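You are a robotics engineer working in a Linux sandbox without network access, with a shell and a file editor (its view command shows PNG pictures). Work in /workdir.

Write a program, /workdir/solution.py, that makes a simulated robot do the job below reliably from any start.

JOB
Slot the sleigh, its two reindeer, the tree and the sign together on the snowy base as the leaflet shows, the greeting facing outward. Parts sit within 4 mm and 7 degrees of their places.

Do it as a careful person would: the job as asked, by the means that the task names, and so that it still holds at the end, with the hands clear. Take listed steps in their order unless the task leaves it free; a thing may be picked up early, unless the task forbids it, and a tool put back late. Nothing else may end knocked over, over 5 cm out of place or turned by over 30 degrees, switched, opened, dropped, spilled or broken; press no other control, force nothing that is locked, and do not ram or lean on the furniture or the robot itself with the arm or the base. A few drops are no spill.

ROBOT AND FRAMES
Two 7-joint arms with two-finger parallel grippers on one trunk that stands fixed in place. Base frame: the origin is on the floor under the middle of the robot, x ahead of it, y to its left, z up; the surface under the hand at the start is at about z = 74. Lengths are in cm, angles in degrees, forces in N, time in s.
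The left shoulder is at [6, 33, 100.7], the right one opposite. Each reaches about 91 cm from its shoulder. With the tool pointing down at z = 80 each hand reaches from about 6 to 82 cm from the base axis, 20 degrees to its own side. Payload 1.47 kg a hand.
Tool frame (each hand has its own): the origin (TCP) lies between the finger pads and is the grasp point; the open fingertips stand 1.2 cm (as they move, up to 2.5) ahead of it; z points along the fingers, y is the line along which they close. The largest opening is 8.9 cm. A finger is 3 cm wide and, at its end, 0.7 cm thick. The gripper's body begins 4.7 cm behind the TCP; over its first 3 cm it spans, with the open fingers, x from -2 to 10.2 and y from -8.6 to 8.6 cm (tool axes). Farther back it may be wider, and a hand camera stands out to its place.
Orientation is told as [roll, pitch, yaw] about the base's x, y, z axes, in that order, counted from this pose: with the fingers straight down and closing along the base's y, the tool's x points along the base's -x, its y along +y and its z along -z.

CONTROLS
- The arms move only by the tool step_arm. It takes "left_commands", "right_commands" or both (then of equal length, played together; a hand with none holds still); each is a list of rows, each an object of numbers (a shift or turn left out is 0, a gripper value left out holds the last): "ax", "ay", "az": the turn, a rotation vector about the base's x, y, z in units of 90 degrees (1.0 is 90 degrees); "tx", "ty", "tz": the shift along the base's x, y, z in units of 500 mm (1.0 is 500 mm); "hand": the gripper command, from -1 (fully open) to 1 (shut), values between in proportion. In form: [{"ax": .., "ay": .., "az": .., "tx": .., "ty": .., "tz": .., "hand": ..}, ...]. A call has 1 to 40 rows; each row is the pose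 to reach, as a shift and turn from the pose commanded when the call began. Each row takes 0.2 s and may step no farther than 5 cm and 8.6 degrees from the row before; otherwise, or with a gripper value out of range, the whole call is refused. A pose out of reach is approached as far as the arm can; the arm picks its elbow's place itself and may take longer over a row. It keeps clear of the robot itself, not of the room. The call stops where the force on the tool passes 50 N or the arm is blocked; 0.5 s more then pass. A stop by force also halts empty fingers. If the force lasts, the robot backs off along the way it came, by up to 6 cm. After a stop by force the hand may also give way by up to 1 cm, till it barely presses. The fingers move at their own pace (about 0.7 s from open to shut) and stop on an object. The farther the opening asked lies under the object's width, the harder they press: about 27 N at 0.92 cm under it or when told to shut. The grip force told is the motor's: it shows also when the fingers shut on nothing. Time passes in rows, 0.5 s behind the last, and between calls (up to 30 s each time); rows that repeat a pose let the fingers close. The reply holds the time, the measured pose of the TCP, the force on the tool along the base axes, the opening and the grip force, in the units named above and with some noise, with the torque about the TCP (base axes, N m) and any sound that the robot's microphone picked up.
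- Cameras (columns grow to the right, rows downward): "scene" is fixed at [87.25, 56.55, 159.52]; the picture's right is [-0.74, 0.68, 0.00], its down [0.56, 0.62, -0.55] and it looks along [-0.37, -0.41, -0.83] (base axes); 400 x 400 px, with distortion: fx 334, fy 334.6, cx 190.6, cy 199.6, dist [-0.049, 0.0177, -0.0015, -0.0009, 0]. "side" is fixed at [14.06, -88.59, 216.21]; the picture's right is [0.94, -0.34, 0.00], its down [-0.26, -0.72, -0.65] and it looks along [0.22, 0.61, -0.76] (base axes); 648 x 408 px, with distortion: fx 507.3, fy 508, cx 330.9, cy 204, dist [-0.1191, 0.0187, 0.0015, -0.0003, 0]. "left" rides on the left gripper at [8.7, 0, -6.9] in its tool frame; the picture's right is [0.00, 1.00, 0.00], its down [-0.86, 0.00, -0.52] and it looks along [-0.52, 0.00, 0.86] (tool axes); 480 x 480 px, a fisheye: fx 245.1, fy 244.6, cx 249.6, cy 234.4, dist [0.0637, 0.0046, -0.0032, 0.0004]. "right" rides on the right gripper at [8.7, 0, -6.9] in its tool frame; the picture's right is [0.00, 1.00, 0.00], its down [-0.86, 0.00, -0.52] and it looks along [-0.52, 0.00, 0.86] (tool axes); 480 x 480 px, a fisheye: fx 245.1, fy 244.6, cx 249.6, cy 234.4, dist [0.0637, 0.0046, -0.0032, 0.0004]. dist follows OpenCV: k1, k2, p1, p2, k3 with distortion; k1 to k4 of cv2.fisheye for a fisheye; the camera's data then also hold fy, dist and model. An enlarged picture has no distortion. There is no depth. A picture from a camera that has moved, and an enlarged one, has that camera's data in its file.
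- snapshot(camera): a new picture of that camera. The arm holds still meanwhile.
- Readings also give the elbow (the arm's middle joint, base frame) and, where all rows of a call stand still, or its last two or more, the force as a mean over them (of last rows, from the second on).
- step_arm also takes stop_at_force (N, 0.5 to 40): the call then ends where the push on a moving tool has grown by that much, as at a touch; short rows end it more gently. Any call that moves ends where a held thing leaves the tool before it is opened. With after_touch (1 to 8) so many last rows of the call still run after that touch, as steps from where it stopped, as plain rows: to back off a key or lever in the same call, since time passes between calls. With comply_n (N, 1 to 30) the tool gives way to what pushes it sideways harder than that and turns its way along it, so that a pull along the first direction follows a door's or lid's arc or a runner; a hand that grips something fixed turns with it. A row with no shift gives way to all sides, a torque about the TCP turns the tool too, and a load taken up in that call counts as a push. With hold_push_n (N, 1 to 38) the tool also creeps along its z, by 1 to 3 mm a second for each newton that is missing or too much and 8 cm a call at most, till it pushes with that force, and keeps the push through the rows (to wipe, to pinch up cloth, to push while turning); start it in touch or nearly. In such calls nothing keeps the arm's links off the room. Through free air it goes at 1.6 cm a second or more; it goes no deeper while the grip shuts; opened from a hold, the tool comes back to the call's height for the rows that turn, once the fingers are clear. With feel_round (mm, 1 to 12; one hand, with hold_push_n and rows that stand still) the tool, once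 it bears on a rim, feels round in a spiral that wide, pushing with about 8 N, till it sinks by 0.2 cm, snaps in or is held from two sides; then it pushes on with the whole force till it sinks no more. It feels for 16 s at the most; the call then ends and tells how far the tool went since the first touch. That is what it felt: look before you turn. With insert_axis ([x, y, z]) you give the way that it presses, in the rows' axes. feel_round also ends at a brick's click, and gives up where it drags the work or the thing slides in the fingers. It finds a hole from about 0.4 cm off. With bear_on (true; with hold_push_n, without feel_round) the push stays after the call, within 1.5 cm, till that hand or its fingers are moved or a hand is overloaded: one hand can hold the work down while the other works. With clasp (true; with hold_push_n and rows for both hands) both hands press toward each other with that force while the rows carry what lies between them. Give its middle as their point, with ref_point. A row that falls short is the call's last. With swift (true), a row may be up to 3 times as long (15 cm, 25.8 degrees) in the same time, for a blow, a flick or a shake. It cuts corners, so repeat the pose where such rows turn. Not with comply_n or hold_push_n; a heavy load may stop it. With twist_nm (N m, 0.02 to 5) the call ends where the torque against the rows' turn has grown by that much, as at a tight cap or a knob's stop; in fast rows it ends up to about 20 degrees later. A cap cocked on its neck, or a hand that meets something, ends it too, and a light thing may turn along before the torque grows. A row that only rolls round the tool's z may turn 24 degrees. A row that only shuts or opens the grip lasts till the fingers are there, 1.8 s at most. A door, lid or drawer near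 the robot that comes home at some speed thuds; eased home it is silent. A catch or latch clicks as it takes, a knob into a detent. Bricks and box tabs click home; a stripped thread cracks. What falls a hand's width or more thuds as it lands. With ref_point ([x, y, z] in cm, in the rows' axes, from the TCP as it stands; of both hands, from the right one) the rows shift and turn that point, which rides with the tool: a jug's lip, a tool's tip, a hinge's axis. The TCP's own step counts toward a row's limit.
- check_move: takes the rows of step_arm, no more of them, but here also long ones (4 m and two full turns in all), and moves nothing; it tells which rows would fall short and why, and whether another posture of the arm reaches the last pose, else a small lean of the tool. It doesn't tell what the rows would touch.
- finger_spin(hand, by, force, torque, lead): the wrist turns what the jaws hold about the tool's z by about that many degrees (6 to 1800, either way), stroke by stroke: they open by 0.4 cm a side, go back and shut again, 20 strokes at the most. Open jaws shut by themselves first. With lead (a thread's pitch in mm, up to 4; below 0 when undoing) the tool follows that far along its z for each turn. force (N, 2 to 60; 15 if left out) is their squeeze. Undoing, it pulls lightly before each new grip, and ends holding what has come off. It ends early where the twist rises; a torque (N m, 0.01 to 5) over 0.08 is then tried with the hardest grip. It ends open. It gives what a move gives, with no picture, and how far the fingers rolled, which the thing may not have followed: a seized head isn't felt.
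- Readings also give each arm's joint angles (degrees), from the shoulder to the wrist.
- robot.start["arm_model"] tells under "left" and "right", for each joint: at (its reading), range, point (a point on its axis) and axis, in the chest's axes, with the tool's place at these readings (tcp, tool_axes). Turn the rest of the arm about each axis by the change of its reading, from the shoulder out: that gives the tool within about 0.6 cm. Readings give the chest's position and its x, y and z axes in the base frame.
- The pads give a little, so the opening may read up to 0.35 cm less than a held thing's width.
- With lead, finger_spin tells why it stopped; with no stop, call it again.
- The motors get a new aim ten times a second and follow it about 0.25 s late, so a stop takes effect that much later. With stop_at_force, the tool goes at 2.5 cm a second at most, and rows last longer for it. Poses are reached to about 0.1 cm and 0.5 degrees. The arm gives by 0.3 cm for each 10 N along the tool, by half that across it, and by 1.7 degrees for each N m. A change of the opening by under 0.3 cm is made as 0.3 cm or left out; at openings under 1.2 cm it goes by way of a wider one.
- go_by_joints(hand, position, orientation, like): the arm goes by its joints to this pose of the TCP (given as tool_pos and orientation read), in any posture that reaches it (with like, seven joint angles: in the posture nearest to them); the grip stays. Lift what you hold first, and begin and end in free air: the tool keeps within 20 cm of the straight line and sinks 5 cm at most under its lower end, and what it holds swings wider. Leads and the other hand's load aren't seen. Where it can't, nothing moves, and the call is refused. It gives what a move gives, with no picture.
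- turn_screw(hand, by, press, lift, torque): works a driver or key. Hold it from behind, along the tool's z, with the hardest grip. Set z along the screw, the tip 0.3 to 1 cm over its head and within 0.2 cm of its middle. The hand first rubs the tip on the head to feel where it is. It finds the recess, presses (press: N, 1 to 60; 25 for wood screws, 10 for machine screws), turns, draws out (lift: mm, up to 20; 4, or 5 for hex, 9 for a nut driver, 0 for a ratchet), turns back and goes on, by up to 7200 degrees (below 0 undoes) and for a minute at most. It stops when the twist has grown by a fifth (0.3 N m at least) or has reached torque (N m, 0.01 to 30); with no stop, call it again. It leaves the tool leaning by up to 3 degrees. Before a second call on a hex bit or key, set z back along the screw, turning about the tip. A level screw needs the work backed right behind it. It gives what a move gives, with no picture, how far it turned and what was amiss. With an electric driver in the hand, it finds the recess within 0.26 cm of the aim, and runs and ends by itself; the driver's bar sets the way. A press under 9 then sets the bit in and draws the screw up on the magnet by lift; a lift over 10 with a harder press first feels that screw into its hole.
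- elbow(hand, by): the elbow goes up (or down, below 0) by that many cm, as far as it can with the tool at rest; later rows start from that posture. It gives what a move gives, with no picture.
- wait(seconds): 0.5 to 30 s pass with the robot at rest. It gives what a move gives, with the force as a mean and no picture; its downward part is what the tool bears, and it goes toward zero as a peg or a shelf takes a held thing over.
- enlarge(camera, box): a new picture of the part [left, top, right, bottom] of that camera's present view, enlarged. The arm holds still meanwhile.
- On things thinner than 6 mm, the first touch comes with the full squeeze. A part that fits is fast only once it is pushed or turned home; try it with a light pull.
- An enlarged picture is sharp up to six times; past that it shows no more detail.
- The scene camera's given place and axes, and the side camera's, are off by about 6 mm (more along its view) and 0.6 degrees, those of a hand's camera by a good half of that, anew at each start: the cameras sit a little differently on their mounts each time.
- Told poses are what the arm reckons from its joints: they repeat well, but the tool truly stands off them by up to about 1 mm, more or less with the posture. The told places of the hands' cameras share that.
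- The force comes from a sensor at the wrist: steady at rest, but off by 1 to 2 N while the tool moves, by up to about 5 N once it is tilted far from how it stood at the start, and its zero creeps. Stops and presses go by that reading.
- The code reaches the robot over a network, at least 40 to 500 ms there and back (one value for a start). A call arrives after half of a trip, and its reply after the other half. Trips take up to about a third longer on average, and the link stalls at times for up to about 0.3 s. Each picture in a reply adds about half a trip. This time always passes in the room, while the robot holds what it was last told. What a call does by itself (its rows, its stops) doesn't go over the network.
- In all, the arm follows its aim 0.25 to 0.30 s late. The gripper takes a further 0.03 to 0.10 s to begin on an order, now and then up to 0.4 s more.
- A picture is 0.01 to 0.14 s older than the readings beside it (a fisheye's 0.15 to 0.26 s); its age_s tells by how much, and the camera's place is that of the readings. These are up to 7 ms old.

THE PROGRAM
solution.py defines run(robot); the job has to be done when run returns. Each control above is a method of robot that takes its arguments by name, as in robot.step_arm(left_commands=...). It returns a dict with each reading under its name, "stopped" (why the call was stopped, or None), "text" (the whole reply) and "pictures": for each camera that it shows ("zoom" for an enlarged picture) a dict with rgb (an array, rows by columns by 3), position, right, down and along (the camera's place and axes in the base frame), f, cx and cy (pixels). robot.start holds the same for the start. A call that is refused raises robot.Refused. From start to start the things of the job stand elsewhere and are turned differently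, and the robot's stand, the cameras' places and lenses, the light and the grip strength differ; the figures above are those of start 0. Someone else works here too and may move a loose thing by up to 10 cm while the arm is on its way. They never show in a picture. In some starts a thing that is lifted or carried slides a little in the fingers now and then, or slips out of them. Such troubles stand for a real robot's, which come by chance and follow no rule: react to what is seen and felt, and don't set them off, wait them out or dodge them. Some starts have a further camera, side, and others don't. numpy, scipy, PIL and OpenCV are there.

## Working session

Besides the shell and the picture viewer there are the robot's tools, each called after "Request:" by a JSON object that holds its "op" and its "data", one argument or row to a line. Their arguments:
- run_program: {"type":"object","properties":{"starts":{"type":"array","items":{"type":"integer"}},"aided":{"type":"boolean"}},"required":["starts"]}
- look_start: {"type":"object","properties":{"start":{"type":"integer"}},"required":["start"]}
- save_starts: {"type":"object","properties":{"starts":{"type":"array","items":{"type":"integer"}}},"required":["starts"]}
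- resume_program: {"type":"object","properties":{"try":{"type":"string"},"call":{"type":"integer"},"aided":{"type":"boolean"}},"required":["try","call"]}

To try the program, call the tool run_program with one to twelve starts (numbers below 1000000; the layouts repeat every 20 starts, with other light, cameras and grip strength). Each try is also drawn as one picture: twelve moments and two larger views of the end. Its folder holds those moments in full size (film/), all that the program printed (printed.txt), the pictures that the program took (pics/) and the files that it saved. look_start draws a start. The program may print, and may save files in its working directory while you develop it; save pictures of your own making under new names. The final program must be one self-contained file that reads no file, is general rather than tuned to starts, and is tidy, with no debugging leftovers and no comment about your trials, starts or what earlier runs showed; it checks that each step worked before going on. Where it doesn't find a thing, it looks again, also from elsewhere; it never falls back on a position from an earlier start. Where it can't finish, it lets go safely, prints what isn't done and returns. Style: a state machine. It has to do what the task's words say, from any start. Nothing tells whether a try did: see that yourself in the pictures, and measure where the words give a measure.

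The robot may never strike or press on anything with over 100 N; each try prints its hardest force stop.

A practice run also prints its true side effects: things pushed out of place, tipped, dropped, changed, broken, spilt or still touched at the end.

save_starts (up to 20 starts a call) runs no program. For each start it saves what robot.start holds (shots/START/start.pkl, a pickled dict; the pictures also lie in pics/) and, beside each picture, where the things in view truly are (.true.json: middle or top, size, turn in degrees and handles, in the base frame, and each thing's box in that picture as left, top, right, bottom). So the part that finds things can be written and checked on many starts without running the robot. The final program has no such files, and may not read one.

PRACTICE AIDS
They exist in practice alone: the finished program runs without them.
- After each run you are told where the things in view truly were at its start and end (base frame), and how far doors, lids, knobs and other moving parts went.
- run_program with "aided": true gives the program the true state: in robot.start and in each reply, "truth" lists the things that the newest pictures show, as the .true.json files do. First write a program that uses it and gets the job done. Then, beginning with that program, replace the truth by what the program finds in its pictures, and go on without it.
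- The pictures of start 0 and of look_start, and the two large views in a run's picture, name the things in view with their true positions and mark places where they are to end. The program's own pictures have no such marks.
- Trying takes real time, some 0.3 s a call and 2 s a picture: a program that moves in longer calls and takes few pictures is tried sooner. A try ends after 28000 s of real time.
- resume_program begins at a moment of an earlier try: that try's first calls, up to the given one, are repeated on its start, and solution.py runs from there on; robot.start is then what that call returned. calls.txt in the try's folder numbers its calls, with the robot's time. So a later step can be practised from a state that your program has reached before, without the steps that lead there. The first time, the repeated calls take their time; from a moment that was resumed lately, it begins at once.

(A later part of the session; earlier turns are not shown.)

```bash
cd /workdir; cat src/a_model.py
```

```text
"""Slots the laser-cut sleigh scene together on its snowy base.

Lengths are in cm, angles in degrees and forces in N. A pose is a 4 x 4 matrix.
"""
import collections
import functools
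import itertools

import cv2
import numpy as np
from scipy.optimize import least_squares, linprog
from scipy.spatial import cKDTree
from scipy.spatial.transform import Rotation

# ------------------------------------------------------------------ poses


def pose(position=(0, 0, 0), turn=(0, 0, 0)):
    """The pose with this position and this rotation vector."""
    T = np.eye(4)
    T[:3, :3] = cv2.Rodrigues(np.radians(np.array(turn, float)))[0]
    T[:3, 3] = position
    return T


def flat(x, y, z=0, yaw=0):
    return pose((x, y, z), (0, 0, yaw))


def twist(six):
    return pose(six[:3], six[3:])


def inv(T):
    out = np.eye(4)
    out[:3, :3] = T[:3, :3].T
    out[:3, 3] = -T[:3, :3].T @ T[:3, 3]
    return out


def apply(T, points):
    return np.asarray(points, float) @ T[:3, :3].T + T[:3, 3]


def turn_of(T):
    return Rotation.from_matrix(T[:3, :3]).as_rotvec(degrees=True)


def yaw_of(T):
    return float(np.degrees(np.arctan2(T[1, 0], T[0, 0])))


def wrap(angle):
    return (angle + 180) % 360 - 180


def unit(v):
    return v / np.maximum(np.linalg.norm(v, axis=-1, keepdims=True), 1e-9)


def raised(T, dz):
    return flat(0, 0, dz) @ T


def at_height(T, z):
    return raised(T, z - T[2, 3])


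def shifted(T, shift):
    return pose(shift) @ T


def angle_between(a, b):
    return np.degrees(np.arccos(np.clip((unit(a) * unit(b)).sum(-1), -1, 1)))


UP = np.array([0, 0, 1.])
DOWN = pose(turn=(0, 180, 0))
UPRIGHT = pose(turn=(90, 0, 0))
OVER = pose(turn=(180, 0, 0))

# ------------------------------------------------------------------ shapes

COLOURS = {
    'table': (.68, .68, .68), 'snow': (.90, .89, .88), 'burnt': (.12, .11, .10),
    'brown': (.45, .27, .11), 'green': (.14, .32, .13), 'yellow': (.50, .38, .06),
    'tan': (.62, .50, .36), 'amber': (.50, .27, .09), 'rack': (.35, .36, .37),
    'rail': (.45, .48, .50), 'shade': (.13, .15, .16), 'pad': (.10, .10, .10),
    'unknown': (np.nan,) * 3,
}
SHADE = {name: k for k, name in enumerate(COLOURS)}
GRAIN = 0.02


def loop(text):
    return np.array([point.split(',') for point in text.split()], float)


def mirrored(text):
    """A symmetric outline from its right half, which starts and ends on the axis."""
    half = loop(text)
    return np.vstack([half, half[-2:0:-1] * [-1, 1]])


def oblong(x, y, length, width):
    return np.array([[-1, -1], [1, -1], [1, 1], [-1, 1]]) * [length / 2, width / 2] + [x, y]


class Solid:
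    """An outline with holes, drawn out from lo to hi along the third axis of its frame."""

    def __init__(self, loops, lo, hi, face, side, frame=np.eye(4), spacing=0.15):
        self.loops, self.frame = loops, frame
        self.face, self.side = SHADE[face], SHADE[side]
        self.lo, self.hi = np.r_[loops[0].min(0), lo], np.r_[loops[0].max(0), hi]
        self.mask = None
        if len(loops) > 1 or len(loops[0]) > 4:
            columns, rows = np.ceil((self.hi - self.lo)[:2] / GRAIN).astype(int) + 1
            self.mask = np.zeros((rows, columns), np.uint8)
            cv2.fillPoly(self.mask, [np.rint((c - self.lo[:2]) / GRAIN).astype(np.int32) for c in loops], 1)
        points, tangents = [], []
        for corners in loops:
            for a, b in zip(corners, np.roll(corners, -1, 0)):
                length = np.linalg.norm(b - a)
                count = max(1, round(length / (spacing if length < 10 else .4)))
                points += [a + (b - a) * (k + .5) / count for k in range(count)]
                tangents += [(b - a) / length] * count
        self.rim = apply(frame, np.vstack([np.c_[points, np.full(len(points), z)] for z in (lo, hi)]))
        self.tangents = np.tile(np.c_[tangents, np.zeros(len(points))] @ frame[:3, :3].T, (2, 1))

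    def grid(self, spacing, margin=0.):
        """Evenly spaced points on and round the outline's plane."""
        xs, ys = (np.arange(self.lo[k] - margin + spacing / 2, self.hi[k] + margin, spacing) for k in (0, 1))
        return np.array(list(itertools.product(xs, ys, [0.])))

    def covers(self, xy):
        cell = np.rint((xy - self.lo[:2]) / GRAIN).astype(int)
        rows, columns = self.mask.shape
        within = (cell >= 0).all(-1) & (cell < [columns, rows]).all(-1)
        return within & (self.mask[cell[..., 1].clip(0, rows - 1), cell[..., 0].clip(0, columns - 1)] > 0)


def block(xs, ys, zs, face, side=None):
    outline = oblong(np.mean(xs), np.mean(ys), abs(xs[1] - xs[0]), abs(ys[1] - ys[0]))
    return Solid([outline], min(zs), max(zs), face, side or face, spacing=0.4)


class Body:
    """A rigid thing. Its pose is kept relative to its parent, so it moves along with that."""

    def __init__(self, name, solids, traced=None):
        self.name, self.solids = name, solids
        self.parent, self.local = None, None
        traced = solids[:traced]
        self.rim = np.vstack([solid.rim for solid in traced])
        self.tangents = np.vstack([solid.tangents for solid in traced])

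    @property
    def pose(self):
        return self.local if self.parent is None else self.parent.pose @ self.local

    @property
    def lighting(self):
        """How bright the faces and the sides are, against their listed colours."""
        return 1, 1

    def attach(self, parent, local=None):
        world = self.pose if local is None else None
        self.parent = parent
        self.local = local if local is not None else (world if parent is None else inv(parent.pose) @ world)


class Slab(Body):
    """The base or a rack, which stands loose on the table. Its frame lies in its top."""

    def __init__(self, name, solids, size, traced=None):
        super().__init__(name, solids, traced)
        self.size, self.drawn = size, 0.
        self.lows, self.highs = np.array([solid.lo for solid in solids]), np.array([solid.hi for solid in solids])

    def heights(self, points, margin=0.):
        """The height of its top under each point or within the margin of it, or else that of the table."""
        local = apply(inv(self.pose), points)[:, None, :2]
        over = ((local > self.lows[:, :2] - margin) & (local < self.highs[:, :2] + margin)).all(2)
        return np.where(over, self.pose[2, 3] + self.highs[:, 2], TABLE_Z).max(1)


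# ------------------------------------------------------------------ the kit

PLY = 0.3
TABLE_Z = 74.0
BASE_SIZE = (38.0, 14.0, 1.6)
RACK_SIZE = (19.94, 25.94, 1.3)
RAIL_LENGTH, RAIL_HEIGHT, RAIL_GAP, RAIL_SPAN = 19.45, 0.8, 0.16, 0.76
SLOTS = ([oblong(x, y, 1.85, .325) for x in (-6.7, 1.3) for y in (-2.5, 2.5)]
         + [oblong(-15.2, 1.4, 1.85, .325), oblong(-2.2, -5.7, 4.45, .325)]
         + [oblong(x, y, .325, 3.05) for x, y in ((10.7, -3), (13.9, -3), (12.1, 3.2), (15.3, 3.2))])
RACK_ROWS = {'left': (-11, -6.6, -2.2, 2.2, 6.6, 11), 'right': (-2.2, 2.2, 6.6, 11)}

OUTLINES = {
    'wall': [
        loop('-8.24,9.6 -8.23,9.05 -7.96,8.61 -7.7,8.43 -7.03,8.25 -6.48,5.87 -5.97,4.55 -5.42,3.82 -4.45,3.14 '
             '-4.82,2.59 -5.24,2.13 -6.21,1.53 -6.72,1.51 -6.91,1.79 -7.15,1.89 -7.56,1.77 -7.75,1.4 -7.66,1.08 '
             '-7.35,.9 -4.9,.9 -4.9,.2 -4.75,0 -3.25,0 -3.1,.2 -3.1,.9 3.1,.9 3.1,.2 3.25,0 4.75,0 4.9,.2 4.9,.9 '
             '6.62,.9 7.99,1.12 8.66,1.41 9.25,1.94 9.57,2.86 9.47,3.53 9.13,3.98 8.59,4.21 8.13,4.21 7.7,3.95 '
             '7.36,3.25 7.55,2.87 7.98,2.86 8.17,3.1 8.33,3.63 8.67,3.54 8.9,3.24 8.94,2.88 8.76,2.38 8.48,2.07 '
             '7.9,1.75 7.22,1.59 6.36,1.56 5.62,2.22 5.03,3.05 5.6,3.45 6.13,3.94 6.65,4.96 7.02,6.15 7.12,6.79 '
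             '6.96,7.22 6.56,7.55 6.14,7.6 5.36,7.34 5.23,6.98 5.23,5.52 4.91,5.52 4.91,6.91 4.78,7.18 4.33,6.93 '
             '3.52,6.21 3.09,6.05 2.58,6 2.44,5.78 2.44,4.02 2.12,4.02 2.12,5.78 1.98,6 -1.42,6 -1.56,5.78 '
             '-1.56,4.02 -1.88,4.02 -1.88,5.78 -2.02,6 -2.5,6.06 -3.16,6.43 -3.89,7.78 -4.15,8.1 -4.44,8.27 '
             '-4.56,8.09 -4.56,6.31 -4.88,6.31 -4.88,8.06 -5,8.28 -5,8.49 -5.45,8.82 -6.17,9.92 -6.7,10.25 '
             '-7.32,10.29 -7.9,10.05'),
        loop('-2.98,2.98 -2.76,2.19 -3.82,1.52 -5.16,1.52 -4.45,2.24 -3.89,2.98'),
        loop('-.39,2.51 -.39,2.16 -.69,1.53 -2.89,1.53 -1.88,2.45 -1.35,2.8 -.75,2.8'),
        loop('.97,2.51 1.33,2.8 1.93,2.8 2.46,2.45 3.46,1.53 1.27,1.53 .97,2.16'),
        loop('3.57,2.98 4.44,2.98 5.02,2.2 5.56,1.53 4.34,1.53 3.34,2.19'),
        loop('-.24,3 .82,3 .54,2.44 .76,1.53 -.2,1.53 .04,2.44'),
        loop('-7.03,9.5 -6.35,9.01 -5.98,8.3 -5.74,7.14 -5.73,5.87 -6.07,7.55 -6.56,8.87'),
        loop('.3,5.32 .51,4.9 .98,4.84 .65,4.52 .72,4.03 .3,4.24 -.13,4.03 -.06,4.52 -.39,4.84 .08,4.9')],
    'bearer': [
        mirrored('0,0 2.2,0 2.34,.22 2.34,1 2.66,1 2.66,.22 2.8,0 3.3,0 3.3,1.9 .7,1.9 .7,2.13 .53,2.3 0,2.3')],
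    'seat': [oblong(0, 0, 5.6, 4.6), oblong(-2, 0, .35, 1.45), oblong(2, 0, .35, 1.45)],
    'backrest': [
        mirrored('0,0 2.2,0 2.34,.22 2.34,1.8 2.66,1.8 2.66,.22 2.8,0 3.3,0 3.3,3.8 3,4.17 2.65,4.48 2.25,4.66 '
                 '1.4,4.77 .92,4.93 .54,5.16 0,5.6'),
        mirrored('0,2.9 .45,2.63 .33,3.14 .73,3.49 .2,3.53 0,4.02')],
    'dashboard': [
        mirrored('0,0 2.2,0 2.34,.22 2.34,1.8 2.66,1.8 2.66,.22 2.8,0 3.3,0 3.3,3.1 2.5,3.5 1.6,3.8 .8,3.92 0,3.95'),
        mirrored('0,2.18 .3,2.3 .42,2.6 .3,2.9 0,3.02')],
    'leg': [
        mirrored('0,0 1.35,0 1.5,.22 1.5,.97 1.43,1.5 1.4,2.3 1.53,3.75 1.52,4.37 1.4,5 1.28,5.28 1.05,5.56 '
                 '.65,5.7 .32,5.7 .16,5.48 .16,4.7 0,4.7'),
        mirrored('0,1 .78,1 .58,2.7 0,3.35')],
    'body': [
        loop('4.6,4.26 4.4,4.44 3.49,4.79 3,5.19 2.68,5.19 2.56,5 2.56,4.42 2.24,4.42 2.24,5 2.1,5.2 1.8,5.2 '
             '1.64,4.96 1.48,4.48 1.48,4.18 1.59,3.89 1.16,3.02 .69,2.43 -3.12,2.43 -3.46,2.36 -4,2.79 -4.22,3.22 '
             '-4.44,3.27 -4.64,2.64 -4.44,2.14 -3.87,1.64 -3.85,.63 -3.67,.3 -3.43,.12 -2.87,.02 -2.74,.24 -2.74,1 '
             '-2.42,1 -2.42,.23 -2.26,0 .34,0 .5,.24 .5,1 .82,1 .82,.24 .98,0 1.55,0 1.91,.21 2.13,.55 2.18,.95 '
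             '2.17,1.69 2.61,2.67 2.84,3.38 4.29,3.59 4.6,3.85')],
    'antlers': [
        mirrored('0,.8 .16,.8 .16,.23 .28,0 .83,0 .85,.87 1.6,1.03 1.71,1.2 1.57,1.43 .9,1.45 1.38,1.88 1.9,2.51 '
                 '2.35,2.57 2.6,2.71 2.9,3.23 2.85,3.48 2.63,3.5 2.37,3.08 2.13,2.96 2.31,3.74 2.25,4.45 2.08,4.52 '
                 '1.93,4.4 1.8,3.52 1.36,2.76 1.21,3.38 .94,3.83 .77,4.01 .56,3.95 .52,3.76 .8,3.12 .9,2.33 '
                 '.14,1.74 0,1.74')],
    'short tree': [
        mirrored('0,0 .75,0 .9,.2 .9,1.8 3.3,1.8 1.8,4.1 2.68,4.1 1.3,6.5 1.97,6.5 .9,8.5 .3,8.5 .17,8.28 '
                 '.17,4.7 0,4.7')],
    'tall tree': [
        mirrored('0,3.8 .17,3.8 .17,.22 .3,0 .88,0 .88,.9 3.3,.9 1.8,3.2 2.68,3.2 1.3,5.6 1.97,5.6 .8,7.8 1.2,7.8 '
                 '.53,10 .28,10 .17,9.8 .17,9.3 0,9.3')],
    'star': [mirrored('0,1.42 .16,1.42 .16,.85 .29,.65 .3,.47 1.18,0 .97,1.34 1.9,2.28 .6,2.47 0,3.62')],
    'sign': [mirrored('0,0 2.05,0 2.2,.2 2.2,.9 4.1,.9 4.38,1.02 4.5,1.3 4.5,2.5 4.38,2.8 4.1,2.9 0,2.9')],
}
FINISH = {'antlers': ('tan', 'amber'), 'sign': ('tan', 'amber'), 'star': ('yellow', 'burnt'),
          'short tree': ('green', 'burnt'), 'tall tree': ('green', 'burnt')}
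ONE_WAY = ('wall', 'body', 'sign')

# How far above its place a part first meets its mates, and how far the joint then slides.
JOINTS = {'wall': (.9, .9), 'bearer': (3, 1), 'seat': (1.2, .4), 'backrest': (3.9, 1.8), 'dashboard': (3.5, 1.8),
          'leg': (.9, .9), 'body': (2, 1), 'antlers': (1.6, .8), 'short tree': (.9, .9), 'tall tree': (7.6, 3.8),
          'star': (2.1, .8), 'sign': (.9, .9)}

# In the leaflet's order: kind, rack, place in the rack, place on the base, and the steps that it builds on.
LEAFLET = [
    ('wall', 'left', flat(-.5, 6.6), flat(-2.7, 2.5, -.9), ()),
    ('wall', 'left', flat(-.5, 11), flat(-2.7, -2.5, -.9), ()),
    ('bearer', 'left', flat(-5, -11), flat(-4.42, 0, 2.12, 90), (0, 1)),
    ('bearer', 'left', flat(5, -11), flat(-.42, 0, 2.12, 90), (0, 1)),
    ('seat', 'right', flat(0, -9.3, .95), flat(-2.42, 0, 4.17), (2, 3)),
    ('backrest', 'left', flat(-5, -2.2), flat(-7.42, 0, 3.66, 90), (0, 1)),
    ('dashboard', 'left', flat(5, -2.2), flat(2.37, 0, 2.98, 90), (0, 1)),
    ('leg', 'right', flat(-7, -2.2), flat(10.7, -3, -.9, 90), ()),
    ('leg', 'right', flat(0, -2.2), flat(13.9, -3, -.9, 90), ()),
    ('leg', 'right', flat(7, -2.2), flat(12.1, 3.2, -.9, 90), ()),
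    ('leg', 'right', flat(7, 2.2), flat(15.3, 3.2, -.9, 90), ()),
    ('body', 'right', flat(-3.65, 6.6), flat(13.26, -3, 2.8), (7, 8)),
    ('body', 'right', flat(3.85, 11), flat(14.66, 3.2, 2.8), (9, 10)),
    ('antlers', 'right', flat(-3, 2.2), flat(15.66, -3, 6.42, 90), (11,)),
    ('antlers', 'right', flat(-6, 11), flat(17.06, 3.2, 6.42, 90), (12,)),
    ('short tree', 'left', flat(-5, 2.2), flat(-15.2, 1.4, -.9), ()),
    ('tall tree', 'left', flat(5, 2.2), flat(-15.2, 1.4, 0, 90), (15,)),
    ('star', 'left', flat(6.8, -6.6), flat(-15.2, 1.4, 7.88), (16,)),
    ('sign', 'left', flat(-4, -6.6), flat(-2.2, -5.7, -.9), ()),
]


class Part(Body):
    """A plywood part. Its x runs along it and its z upward; all but the seat stand on edge."""

    def __init__(self, kind, rack, home, goal, mates):
        face, side = FINISH.get(kind, ('brown', 'burnt'))
        frame = np.eye(4) if kind == 'seat' else UPRIGHT
        self.plate = plate = Solid(OUTLINES[kind], -PLY / 2, PLY / 2, face, side, frame)
        super().__init__(kind, [plate])
        inside = plate.grid(.4)
        inside = inside[plate.covers(inside[:, :2])]
        self.surface = np.vstack([self.rim] + [apply(frame, inside + [0, 0, z]) for z in (-PLY / 2, PLY / 2)])
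        self.normal = frame[:3, 2]
        self.rack, self.home, self.goal, self.mates = rack, home, goal, mates
        self.travel, self.depth = JOINTS[kind]
        self.attach(rack, home)
        self.middle = (self.rim.min(0) + self.rim.max(0)) / 2
        self.top = np.array([0, 0, self.rim[:, 2].max()])
        self.shelved, self.last_pose, self.missed = True, None, []

    @property
    def centre(self):
        return apply(self.pose, self.middle)

    @property
    def goals(self):
        """The poses on the base that are right for this part."""
        return [self.goal] if self.name in ONE_WAY else [self.goal, self.goal @ flat(0, 0, 0, 180)]

    def misfit(self, base):
        """The shift of its middle and the angle by which it stands off its place."""
        errors = [inv(base.pose @ goal) @ self.pose for goal in self.goals]
        error = min(errors, key=lambda T: np.linalg.norm(turn_of(T)))
        return apply(error, self.middle) - self.middle, np.linalg.norm(turn_of(error))

    def lose(self):
        if self.local is not None:
            self.last_pose = self.pose
        self.parent, self.local, self.shelved = None, None, False

    @property
    def lighting(self):
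        upward = abs(self.pose[2, :3] @ self.normal)
        return 1 + .75 * upward, 1 - .4 * upward


def make_base():
    length, width, height = BASE_SIZE
    top = Solid([oblong(0, 0, length, width)] + SLOTS, -.9, 0, 'snow', 'burnt')
    bottom = block((-length / 2, length / 2), (-width / 2, width / 2), (-height, -.9), 'burnt')
    base = Slab('base', [top, bottom], BASE_SIZE, 1)
    upper = base.rim[:, 2] == 0
    base.rim, base.tangents = base.rim[upper], base.tangents[upper]
    return base


def make_rack(side):
    length, width, height = RACK_SIZE
    solids = [block((-length / 2, length / 2), (-width / 2, width / 2), (-height, 0), 'rack', 'shade')]
    along = (-RAIL_LENGTH / 2, RAIL_LENGTH / 2)
    for row, sign in itertools.product(RACK_ROWS[side], (-1, 1)):
        solids.append(block(along, (row + sign * RAIL_GAP, row + sign * RAIL_SPAN), (0, RAIL_HEIGHT), 'rail', 'shade'))
    if side == 'right':
        solids += [block((x - .3, x + .3), (-10.8, -7.8), (0, RAIL_HEIGHT), 'rail', 'shade') for x in (-1.7, 1.7)]
    rack = Slab(side + ' rack', solids, RACK_SIZE)
    rack.side = side
    return rack


# ------------------------------------------------------------------ the hand

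CAMERA_MOUNT = np.array([[0, -.8559, -.5171, 8.68], [1, 0, 0, 0], [0, -.5171, .8559, -6.99], [0, 0, 0, 1]])
PAD_WIDTH, PAD_THICKNESS, PAD_LENGTH = 3.1, 0.72, 3.9


def tip_lead(width):
    """How far the fingertips stand ahead of the TCP at this opening."""
    return np.sqrt(32.5 - (width / 2 - .75) ** 2) - 3.15


def hand_boxes(width):
    """The gripper as boxes (x range, y range, z range) in the tool frame; the pads come first."""
    tip, half = tip_lead(width), width / 2
    boxes = [((-PAD_WIDTH / 2, PAD_WIDTH / 2), (half, half + PAD_THICKNESS), (tip - PAD_LENGTH, tip)),
             ((-.85, .85), (half + .7, half + 1.35), (tip - PAD_LENGTH, tip - .8)),
             ((-1.35, 1.35), (min(half, 1) + .2, half + 1.8), (-4.7, tip - PAD_LENGTH)),
             ((-1, 1), (half + 1.8, half + 3.2), (-4.7, tip - 4.8)),
             ((-.7, .7), (half + 3.2, min(half + 5, 8.6)), (-8, tip - 5.8))]
    boxes = [(xs, (sign * ys[0], sign * ys[1]), zs) for xs, ys, zs in boxes for sign in (-1, 1)]
    return boxes + [((-2.2, 2.9), (-5.2, 5.2), (-8, -4.7)), ((-5, 3.6), (-5.2, 5.2), (-22, -8)),
                    ((7.4, 11), (-1.4, 1.4), (-10.2, -6.6))]


@functools.lru_cache(maxsize=None)
def hand_extents(width):
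    """The middles and the half sizes of the gripper's boxes."""
    boxes = np.array(hand_boxes(width))
    return boxes.mean(2), np.ptp(boxes, axis=2) / 2


@functools.lru_cache(maxsize=None)
def hand_points(width):
    """Points along all edges of the gripper's boxes."""
    points = []
    for box in hand_boxes(width):
        for a, b in itertools.combinations(np.array(list(itertools.product(*box))), 2):
            if (a != b).sum() == 1:
                points.append(np.linspace(a, b, int(abs(b - a).max() / .8) + 2))
    return np.unique(np.vstack(points), axis=0)


@functools.lru_cache(maxsize=None)
def hand_solids(width):
    return [block(*box, 'pad' if k < 2 else 'unknown') for k, box in enumerate(hand_boxes(width)[:-1])]
```

```bash
cd /workdir; cat src/b_vision.py
```

```text
# ------------------------------------------------------------------ pictures

FEATURES = np.array([[1 / 3, 1 / 3, 1 / 3], [1.6, -1.6, 0], [0, 1.6, -1.6]], np.float32)
PALETTE = np.array(list(COLOURS.values())) @ FEATURES.T


class Lens:
    """Maps between rays in a camera's frame and pixels, for a pinhole or a fisheye."""

    def __init__(self, picture):
        self.focal = np.array([picture['f'], picture.get('fy', picture['f'])])
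        self.centre = np.array([picture['cx'], picture['cy']])
        self.angles = None
        if picture.get('model') == 'fisheye':
            self.angles = np.linspace(0, 1.6, 400)
            self.radii = self.angles * np.polyval(list(picture['dist'])[::-1] + [1], self.angles ** 2)

    def pixels(self, q):
        if self.angles is None:
            return self.centre + self.focal * q[..., :2] / np.maximum(q[..., 2:], .1)
        angle = np.arctan2(np.hypot(q[..., 0], q[..., 1]), q[..., 2])
        return self.centre + self.focal * unit(q[..., :2]) * np.interp(angle, self.angles, self.radii)[..., None]

    def rays(self, pixels):
        plane = (pixels - self.centre) / self.focal
        if self.angles is None:
            return unit(np.c_[plane, np.ones(len(plane))])
        angle = np.interp(np.linalg.norm(plane, axis=1), self.radii, self.angles)
        return np.c_[unit(plane) * np.sin(angle)[:, None], np.cos(angle)]


class View:
    """A picture of a hand's camera, as white-balanced brightness and two colour differences."""

    def __init__(self, picture, arm, tool, hands):
        self.arm, self.hands, self.lens = arm, hands, Lens(picture)
        left, _, right = np.linalg.svd(np.c_[picture['right'], picture['down'], picture['along']])
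        self.told = np.eye(4)
        self.told[:3, :3] = left @ right
        self.told[:3, 3] = tool[:3, 3] + left @ right @ CAMERA_MOUNT[:3, :3].T @ CAMERA_MOUNT[:3, 3]
        rgb = cv2.GaussianBlur(picture['rgb'].astype(np.float32) / 255, (0, 0), .8)
        some = rgb[::4, ::4].reshape(-1, 3)
        grey = some[(np.ptp(some, axis=1) < .25 * some.max(1)) & (some.min(1) > .15) & (some.max(1) < .97)]
        if len(grey) > 300:
            tint = np.median(grey / grey.mean(1, keepdims=True), 0)
            rgb = rgb / tint
        self.glare = cv2.GaussianBlur((picture['rgb'][..., 0] > 248).astype(np.float32), (0, 0), 1.2).clip(0, .5)
        gain = .7 / np.clip(np.percentile(some.mean(1), 85), .4, 1)
        self.image = (gain * rgb) @ FEATURES.T

    @property
    def camera(self):
        return self.told @ self.arm.mount_error

    def pixels(self, points):
        return self.lens.pixels(apply(inv(self.camera), points))

    def contains(self, pixels, margin=5):
        size = np.array(self.image.shape[1::-1])
        inside = ((pixels > margin) & (pixels < size - 1 - margin)).all(-1)
        if self.lens.angles is not None:
            inside &= np.linalg.norm(pixels - size / 2, axis=-1) < .56 * size[0]
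        return inside

    def sample(self, pixels):
        grid = pixels.astype(np.float32)
        return cv2.remap(self.image, grid[..., 0], grid[..., 1], cv2.INTER_LINEAR, borderMode=cv2.BORDER_REPLICATE)

    def cast(self, pixels, bodies):
        """What each pixel ought to show: its distance, its colour and the index of its body."""
        camera = self.camera
        rays = camera[:3, :3] @ self.lens.rays(pixels).T
        depth = np.full(len(pixels), 1e3)
        colour, owner = np.tile(PALETTE[SHADE['table']], (len(pixels), 1)), np.full(len(pixels), -1)
        for k, body in enumerate(bodies):
            face, side = body.lighting
            for solid in body.solids:
                M = inv(body.pose @ solid.frame)
                origin, ways = apply(M, camera[:3, 3]), M[:3, :3] @ rays + 1e-12
                a, b = (solid.lo - origin)[:, None] / ways, (solid.hi - origin)[:, None] / ways
                near = np.minimum(a, b)
                enter, leave = near.max(0), np.maximum(a, b).min(0)
                hit = np.flatnonzero((enter < leave) & (enter > 0) & (enter < depth))
                where, on_face = enter[hit], near[2, hit] == enter[hit]
                if solid.mask is not None and len(hit):
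                    steps = np.linspace(where + 1e-4, leave[hit] - 1e-4, 16).T
                    inside = solid.covers(origin[:2] + steps[..., None] * ways.T[hit, None, :2])
                    first = inside.argmax(1)
                    where = steps[np.arange(len(hit)), first]
                    keep = inside.any(1) & (where < depth[hit])
                    hit, where, on_face = hit[keep], where[keep], (on_face & (first == 0))[keep]
                depth[hit], owner[hit] = where, k
                colour[hit] = np.where(on_face[:, None], face * PALETTE[solid.face], side * PALETTE[solid.side])
        return depth, colour, owner


class Edges:
    """The rim points of some bodies that a view ought to show, and the colour step at each."""

    def __init__(self, view, targets, scene):
        self.view, self.targets = view, targets
        shapes = [body.solids for body in targets]
        bodies = list(targets) + [body for body in scene + view.hands if not any(body.solids is s for s in shapes)]
        self.owner = np.concatenate([np.full(len(body.rim), k) for k, body in enumerate(targets)])
        self.local = np.vstack([body.rim for body in targets])
        points = self.points()
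        tangents = np.vstack([body.tangents @ body.pose[:3, :3].T for body in targets])
        self.pixels = view.pixels(points)
        along = view.pixels(points + .01 * tangents) - self.pixels
        self.normals = unit(along)[:, ::-1] * [1, -1]
        distance = np.linalg.norm(points - view.camera[:3, 3], axis=1)
        end_on = np.linalg.norm(along, axis=1) * distance < .002 * view.lens.focal[0]
        ahead = view.contains(self.pixels) & ~end_on & (apply(inv(view.camera), points)[:, 2] > 1)
        ahead = np.flatnonzero(ahead)[::1 + ahead.sum() // 2500]
        self.keep(ahead)
        distance = distance[ahead]
        probes = self.pixels + np.array([-2.5, -.8, .8, 2.5])[:, None, None] * self.normals
        depth, colour, owner = (a.reshape(4, len(ahead), *a.shape[1:]) for a in view.cast(probes.reshape(-1, 2), bodies))
        gap = depth[1:3] - distance
        own = ((owner[1:3] == self.owner) & (abs(gap) < .8)).any(0) & (gap.max(0) > -.12) & (gap.min(0) > -.8)
        sharp, wide = colour[2] - colour[1], (colour[2] + colour[3] - colour[0] - colour[1]) / 2
        self.steps = unit(wide)
        self.keep(own & (np.linalg.norm(wide, axis=1) > .15) & ((unit(sharp) * self.steps).sum(1) > .6))

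    def __len__(self):
        return len(self.owner)

    def keep(self, chosen):
        for name in ('owner', 'local', 'pixels', 'normals', 'steps'):
            if hasattr(self, name):
                setattr(self, name, getattr(self, name)[chosen])

    def points(self):
        poses = np.array([body.pose for body in self.targets])[self.owner]
        return np.einsum('nij,nj->ni', poses[:, :3, :3], self.local) + poses[:, :3, 3]

    def shifts(self):
        """How far, in pixels, each point now lies across its edge from where it was traced."""
        return ((self.view.pixels(self.points()) - self.pixels) * self.normals).sum(1)

    def responses(self, reach):
        """How well the picture shows each point's colour step, from -reach to reach pixels across."""
        across = np.arange(-reach - 1, reach + 2)[None, :, None]
        line = self.view.sample(self.pixels[:, None] + across * self.normals[:, None])
        step = line[:, 2:] - line[:, :-2]
        along = np.einsum('nsk,nk->ns', step, self.steps)
        aside = np.sqrt(np.maximum((step ** 2).sum(2) - along ** 2, 0))
        return along - .25 * aside

    def measure(self, reach):
        """The offset of each point's edge in the picture, and whether there is one."""
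        response = self.responses(reach + 1)
        before, mid, after = response[:, :-2], response[:, 1:-1], response[:, 2:]
        offsets = np.arange(-reach, reach + 1)
        merit = np.where((mid >= before) & (mid > after), mid, 0) / (1 + (offsets / reach) ** 2)
        rows, best = np.arange(len(self)), merit.argmax(1)
        a, b, c = before[rows, best], mid[rows, best], after[rows, best]
        found = merit[rows, best] > .018
        return offsets[best] + np.where(found, (a - c) / np.minimum(2 * (a - 2 * b + c), -1e-6), 0), found


class Match:
    """How a fit came out: its parameters, their uncertainty, and the share of edges that agree.

    support tells for each parameter that share among the edges which depend on it.
    """

    def __init__(self, x, spread, traces, place):
        self.x, self.spread = x, spread
        self.good, self.owners, self.support = np.zeros(0, bool), [], np.zeros(len(x))
        if traces:
            offsets, found = measure_all(traces, 3)
            self.good = found & (abs(offsets) < 1.5)
            self.owners = [edges.targets[k] for edges in traces for k in edges.owner]
            weights = shift_slopes(traces, place, x) ** 2
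            self.support = self.good @ weights / (weights.sum(0) + 1e-9)

    def hits(self, body):
        return self.good if body is None else self.good[[owner is body for owner in self.owners]]

    def count(self, body=None):
        return len(self.hits(body))

    def share(self, body=None):
        return self.hits(body).sum() / max(self.count(body), 1)


def measure_all(traces, reach):
    return [np.concatenate(column) for column in zip(*(edges.measure(reach) for edges in traces))]


def trace(views, targets, scene):
    return [edges for edges in (Edges(view, targets, scene) for view in views) if len(edges)]


def shift_slopes(traces, place, x):
    """Pixels by which each traced point moves across its edge, per unit of each parameter."""
    slopes = []
    for nudge in np.eye(len(x)):
        place(x + .01 * nudge)
        slopes.append(np.concatenate([edges.shifts() for edges in traces]) * 100)
    place(x)
    return np.array(slopes).T


def vote(traces, place, x, spans):
    """The parameters, within these spans of x, at which the most edges agree with the pictures."""
    free = np.flatnonzero(spans)
    slopes, spans = shift_slopes(traces, place, x).T[free], np.array(spans, float)[free]
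    extent = np.percentile(abs(slopes), 90, axis=1) * spans
    pitch = max(2., (np.prod(2 * extent + 2) / 6000) ** (1 / len(free)))
    reach = int(min(extent.sum() + 2, 120))
    response = np.vstack([edges.responses(reach) for edges in traces]).clip(0)
    response = cv2.dilate(response / (response + .05), np.ones((1, 2 * int(pitch / 2) + 1)))
    weights = (slopes ** 2 / ((slopes ** 2).sum(1, keepdims=True) + 1e-9)).sum(0)
    some = np.searchsorted(np.cumsum(weights), (np.arange(600) + .5) / 600 * weights.sum())
    axes = [np.linspace(-span, span, 2 * int(np.ceil(size / pitch)) + 1) for span, size in zip(spans, extent)]
    grid = np.array(list(itertools.product(*axes)))
    columns = np.rint(grid @ slopes[:, some] + reach).astype(int).clip(0, 2 * reach)
    score = response[some, columns].mean(1) - .02 * ((grid / spans) ** 2).mean(1)
    best = x.copy()
    best[free] += grid[score.argmax()]
    return best, int(pitch) + 3


def fit(views, targets, scene, place, priors, spans=None, reach=4):
    """Moves the model by place(x) until the targets' edges lie on those of the views.

    priors are the parameters' expected sizes; spans, where given, are searched through first.
    """
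    x, priors = np.zeros(len(priors)), np.array(priors, float)
    spread = priors
    place(x)
    traces = trace(views, targets, scene)
    if traces and spans is not None:
        x, reach = vote(traces, place, x, spans)
        place(x)
        traces = trace(views, targets, scene)
    for window in (reach, 3, 2):
        if not traces:
            break
        offsets, found = measure_all(traces, window)
        slopes, offsets = shift_slopes(traces, place, x)[found], offsets[found]
        step, errors, noise = 0, np.zeros(len(offsets)), .25 * window
        for _ in range(8):
            weights = .25 / (noise ** 2 + errors ** 2)
            normal = slopes.T * weights @ slopes + np.diag(priors ** -2)
            step = np.linalg.solve(normal, slopes.T @ (weights * offsets) - x / priors ** 2)
            errors = slopes @ step - offsets
        x, spread = x + step, np.sqrt(np.diag(np.linalg.inv(normal)))
        place(x)
        traces = trace(views, targets, scene)
    return Match(x, spread, traces, place)


def slider(body, axes, about=(0, 0, 0), frame=None):
    """A place function for fit: shifts (0 to 2) and turns (3 to 5) the body, about one of its points.

    The axes are the body's own, or those of the given pose.
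    """
    start, pivot = body.local.copy(), pose(about)
    if frame is not None:
        pivot[:3, :3] = body.pose[:3, :3].T @ frame[:3, :3]

    def place(x):
        six = np.zeros(6)
        six[list(axes)] = x
        body.local = start @ pivot @ twist(six) @ inv(pivot)
    return place


class TableMap:
    """The views put together as a map of one height, to search through for flat shapes."""

    CELL = 0.25

    def __init__(self, views, z, xs=(20, 90), ys=(-70, 75)):
        self.corner, self.z = np.array([xs[0], ys[0]]), z
        x, y = np.meshgrid(np.arange(*xs, self.CELL), np.arange(*ys, self.CELL))
        self.points = points = np.dstack([x, y, np.full(x.shape, z)])
        self.layers = []
        for view in views:
            pixels = view.pixels(points)
            coarse = pixels[::3, ::3]
            hidden = view.cast(coarse.reshape(-1, 2), view.hands)[2].reshape(coarse.shape[:2]) >= 0
            hidden = cv2.resize(hidden.astype(np.uint8), x.shape[::-1], interpolation=cv2.INTER_NEAREST)
            seen = cv2.erode((view.contains(pixels) & (hidden == 0)).astype(np.uint8), np.ones((9, 9)))
            weight = seen / np.linalg.norm(points - view.camera[:3, 3], axis=2) ** 6
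            self.layers.append((view.sample(pixels), weight.astype(np.float32)))

    def blend(self, cue):
        total = sum(weight for _, weight in self.layers) + 1e-30
        return sum(cue(image) * (weight / total) for image, weight in self.layers).astype(np.float32)

    def search(self, cues, stamps, yaws, count, near=None):
        """The best poses for a stamp; stamps(yaw) gives for each cue its points and their weights."""
        maps = [self.blend(cue) for cue in cues]
        scores = []
        for yaw in yaws:
            score = 0
            for layer, (points, weights) in zip(maps, stamps(yaw)):
                cells = np.rint(points[:, :2] / self.CELL).astype(int)
                half = abs(cells).max()
                kernel = np.zeros((2 * half + 1,) * 2, np.float32)
                np.add.at(kernel, (cells[:, 1] + half, cells[:, 0] + half), weights)
                score = score + cv2.filter2D(layer, -1, kernel, borderType=cv2.BORDER_CONSTANT)
            scores.append(score)
        scores, found = np.array(scores), []
        if near is not None:
            scores[:, np.linalg.norm(self.points[..., :2] - near[:2, 3], axis=2) > 14] = -1e9
        for _ in range(count):
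            k, row, column = np.unravel_index(scores.argmax(), scores.shape)
            found.append(flat(*(self.corner + self.CELL * np.array([column, row])), self.z, yaws[k]))
            scores[abs(wrap(yaws - yaws[k])) < 20, max(row - 12, 0):row + 13, max(column - 12, 0):column + 13] = -1e9
        return found


def slope_cue(axis):
    def cue(image):
        light = cv2.GaussianBlur(np.log(image[..., 0].clip(0) + .05), (0, 0), 1.3)
        slopes = np.gradient(light)[::-1]
        return slopes[axis] / (np.hypot(*slopes) + .02)
    return cue


def slot_cue(image):
    closed = cv2.morphologyEx(image[..., 0], cv2.MORPH_CLOSE, np.ones((5, 5)))
    dark = np.clip((closed - image[..., 0]) / (closed + .05) * 4 - .15, 0, 1)
    return cv2.GaussianBlur(cv2.dilate(dark, np.ones((3, 3))), (0, 0), 1)


def slab_candidates(table, body, count, near=None):
    """Likely poses of the base (light, with slots) or of a rack (dark), anywhere or near a pose."""
    length, width, _ = body.size
    outline = Solid([oblong(0, 0, length, width)], 0, 1, 'rack', 'rack', spacing=.3)
    outward = outline.tangents[:, [1, 0, 2]] * [1, -1, 0]
    is_base = body.name == 'base'
    polarity = (-1 if is_base else 1) / len(outward)
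    slots = np.vstack([np.linspace(s[0], s[2], 4) for s in SLOTS])
    plain = np.array(list(itertools.product(np.arange(-17.5, 18), np.arange(-5.5, 6))))
    marks = np.c_[np.vstack([slots, plain]), np.zeros(len(slots) + len(plain))]
    weights = np.r_[np.full(len(slots), 1 / len(slots)), np.full(len(plain), -1.5 / len(plain))]

    def stamps(yaw):
        T = flat(0, 0, 0, yaw)
        rim, normals = apply(T, outline.rim), apply(T, outward) * polarity
        return [(rim, normals[:, 0]), (rim, normals[:, 1]), (apply(T, marks), weights)]

    cues = [slope_cue(0), slope_cue(1)] + [slot_cue] * is_base
    if near is not None:
        return table.search(cues, stamps, yaw_of(near) + np.arange(-45, 46, 3.), count, near)
    found = table.search(cues, stamps, np.arange(-180, 180 if is_base else 0, 3.), count)
    return found if is_base else [T @ flat(0, 0, 0, yaw) for T in found for yaw in (0, 180)]


def table_edge(table):
    """The x of the table's near edge, where the floor's dark gives way to its light, or None."""
    light, seen = table.blend(lambda image: image[..., 0]), table.blend(lambda image: image[..., 0] * 0 + 1) > .5
    rises = np.where(seen[:, 4:] & seen[:, :-4], light[:, 4:] - light[:, :-4], 0)
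    counts = (rises > .2).sum(0)
    return table.corner[0] + (counts.argmax() + 3) * table.CELL if counts.max() > 60 else None


class Silhouette:
    """Where a view shows wood of a part's colour that no known thing accounts for: 1 there, -1 on other things."""

    def __init__(self, view, part, scene):
        self.view, self.eye = view, view.camera[:3, 3]
        size = view.image.shape[1::-1]
        bodies = [body for body in scene if body is not part] + view.hands
        pixels = np.dstack(np.meshgrid(*(np.arange(.5, n, 2) for n in size)))
        depth, owner = (a.reshape(pixels.shape[:2]) for a in view.cast(pixels.reshape(-1, 2), bodies)[::2])
        self.depth = cv2.resize(depth.astype(np.float32), size, interpolation=cv2.INTER_NEAREST)
        taken = np.isin(owner, [k for k, body in enumerate(bodies) if isinstance(body, Part) or body in view.hands])
        taken = cv2.dilate(cv2.resize(taken.astype(np.uint8), size), np.ones((5, 5))) > 0
        wanted = PALETTE[part.plate.face]
        chroma, way = view.image[..., 1:] / (view.image[..., :1] + .04), unit(wanted[1:])
        strength = (chroma @ way - .5 * abs(chroma @ [way[1], -way[0]])) * wanted[0] / np.linalg.norm(wanted[1:])
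        if part.plate.face == SHADE['tan']:
            strength = np.maximum(strength, 4 * chroma[..., 1]) + 28 * view.glare * (view.image[..., 2] - .012).clip(0, .045)
        evidence = np.clip((strength - .38) * 6, -1, 1)
        self.evidence = np.where(taken, np.minimum(evidence, 0), evidence).astype(np.float32)
        count, _, stats, middles = cv2.connectedComponentsWithStats((self.evidence > .2).astype(np.uint8))
        largest = 1.5 * np.linalg.norm(part.plate.hi - part.plate.lo) * view.lens.focal[0] / (self.eye[2] - 80)
        blobs = [k for k in range(1, count) if stats[k, 4] > 25 and stats[k, 2:4].max() < largest]
        blobs = sorted(blobs, key=lambda k: -stats[k, 4])[:8]
        self.rays = view.lens.rays(middles[blobs].reshape(-1, 2)) @ view.camera[:3, :3].T

    def shows(self, points):
        """The evidence at these points, which is 0 where they are hidden."""
        pixels = self.view.pixels(points).astype(np.float32)
        evidence, depth = (cv2.remap(layer, pixels, None, cv2.INTER_LINEAR) for layer in (self.evidence, self.depth))
        return np.where(depth > np.linalg.norm(points - self.eye, axis=-1) - .5, evidence, 0)


def crossings(silhouettes):
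    """The points over the table where the rays to blobs in two views meet."""
    points = []
    for one, two in itertools.combinations(silhouettes, 2):
        for a, b in itertools.product(one.rays, two.rays):
            s, t = np.linalg.lstsq(np.c_[a, -b], two.eye - one.eye, rcond=None)[0]
            p, q = one.eye + s * a, two.eye + t * b
            if np.linalg.norm(p - q) < 1.5 and TABLE_Z - 1 < p[2] < TABLE_Z + 14:
                points.append((p + q) / 2)
    return np.array(points)


class Stencil:
    """Points on a part's face and just beside it, to try poses against silhouettes."""

    def __init__(self, part):
        plate = part.plate
        points = plate.grid(.1, .5)
        inside = plate.covers(points[:, :2])
        close = np.any([plate.covers(points[:, :2] + step) for step in oblong(0, 0, .7, .7)], 0)
        chance = np.random.default_rng(0)
        self.face, self.halo = (apply(plate.frame, chance.choice(points[chosen], 120)) for chosen in (inside, close & ~inside))
        self.middle, self.normal = self.face.mean(0), part.normal

    def score(self, silhouettes, turns, middles, every=1):
        """How well the part, so turned and with its middle there, fills the silhouettes and no more."""
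        points = np.vstack([self.face[::every], self.halo[::every]]) - self.middle
        points, normals, total = np.einsum('nij,pj->npi', turns, points) + middles[:, None], turns @ self.normal, 0
        for silhouette in silhouettes:
            facing = (unit(silhouette.eye - middles) * normals).sum(1)
            face, halo = np.split(silhouette.shows(points + (np.sign(facing)[:, None] * normals * PLY / 2)[:, None]), 2, 1)
            total = total + abs(facing) * (face.mean(1) - halo.clip(0).mean(1))
        return total


def likely_poses(part, silhouettes, count):
    """The poses, well apart, at which the part best fills the silhouettes."""
    stencil, centres, chance = Stencil(part), crossings(silhouettes), np.random.default_rng(1)
    if not len(centres):
        return []
    tries = 24000
    tips = chance.normal(size=(tries, 3)) * [1, 1, 0] * chance.choice([.1, .4, 1], (tries, 1))
    tips += np.pi * chance.integers(2, size=(tries, 1)) * [1, 0, 0]
    turns = Rotation.from_rotvec(chance.uniform(-np.pi, np.pi, (tries, 1)) * [0, 0, 1])
    turns = (turns * Rotation.from_rotvec(tips) * Rotation.from_rotvec(chance.uniform(-np.pi, np.pi, (tries, 1)) * [0, 0, 1]))
    turns = turns.as_matrix() @ part.plate.frame[:3, :3].T
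    offsets = (chance.choice(stencil.face, tries) - stencil.middle) * chance.choice([0, 0, .3, .7], (tries, 1))
    middles = chance.choice(centres, tries) + np.einsum('nij,nj->ni', turns, offsets)
    scores = stencil.score(silhouettes, turns, middles, 3)
    for kept, scale in zip((300, 300, 300, 120, 120, 60, 60, 60, 30, 30, 30, 30), np.geomspace(1, .1, 12)):
        best = np.argsort(-scores)[:kept]
        noise = chance.normal(size=(kept, 24, 6)) * scale * [.45, .45, .45, .2, .2, .2] * (np.arange(24) > 0)[:, None]
        turns = Rotation.from_rotvec(noise[..., 3:].reshape(-1, 3)).as_matrix() @ np.repeat(turns[best], 24, 0)
        middles = (middles[best, None] + noise[..., :3]).reshape(-1, 3)
        scores = stencil.score(silhouettes, turns, middles, 1 if kept < 100 else 2)
        winners = scores.reshape(kept, 24).argmax(1) + 24 * np.arange(kept)
        turns, middles, scores = turns[winners], middles[winners], scores[winners]
    poses = []
    for k in np.argsort(-scores):
        T = pose(middles[k] - turns[k] @ stencil.middle)
        T[:3, :3] = turns[k]
        if all(abs(apply(T, stencil.face) - apply(other, stencil.face)).max() > .6 for _, other in poses):
            poses.append((scores[k], T))
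    return poses[:count]
```

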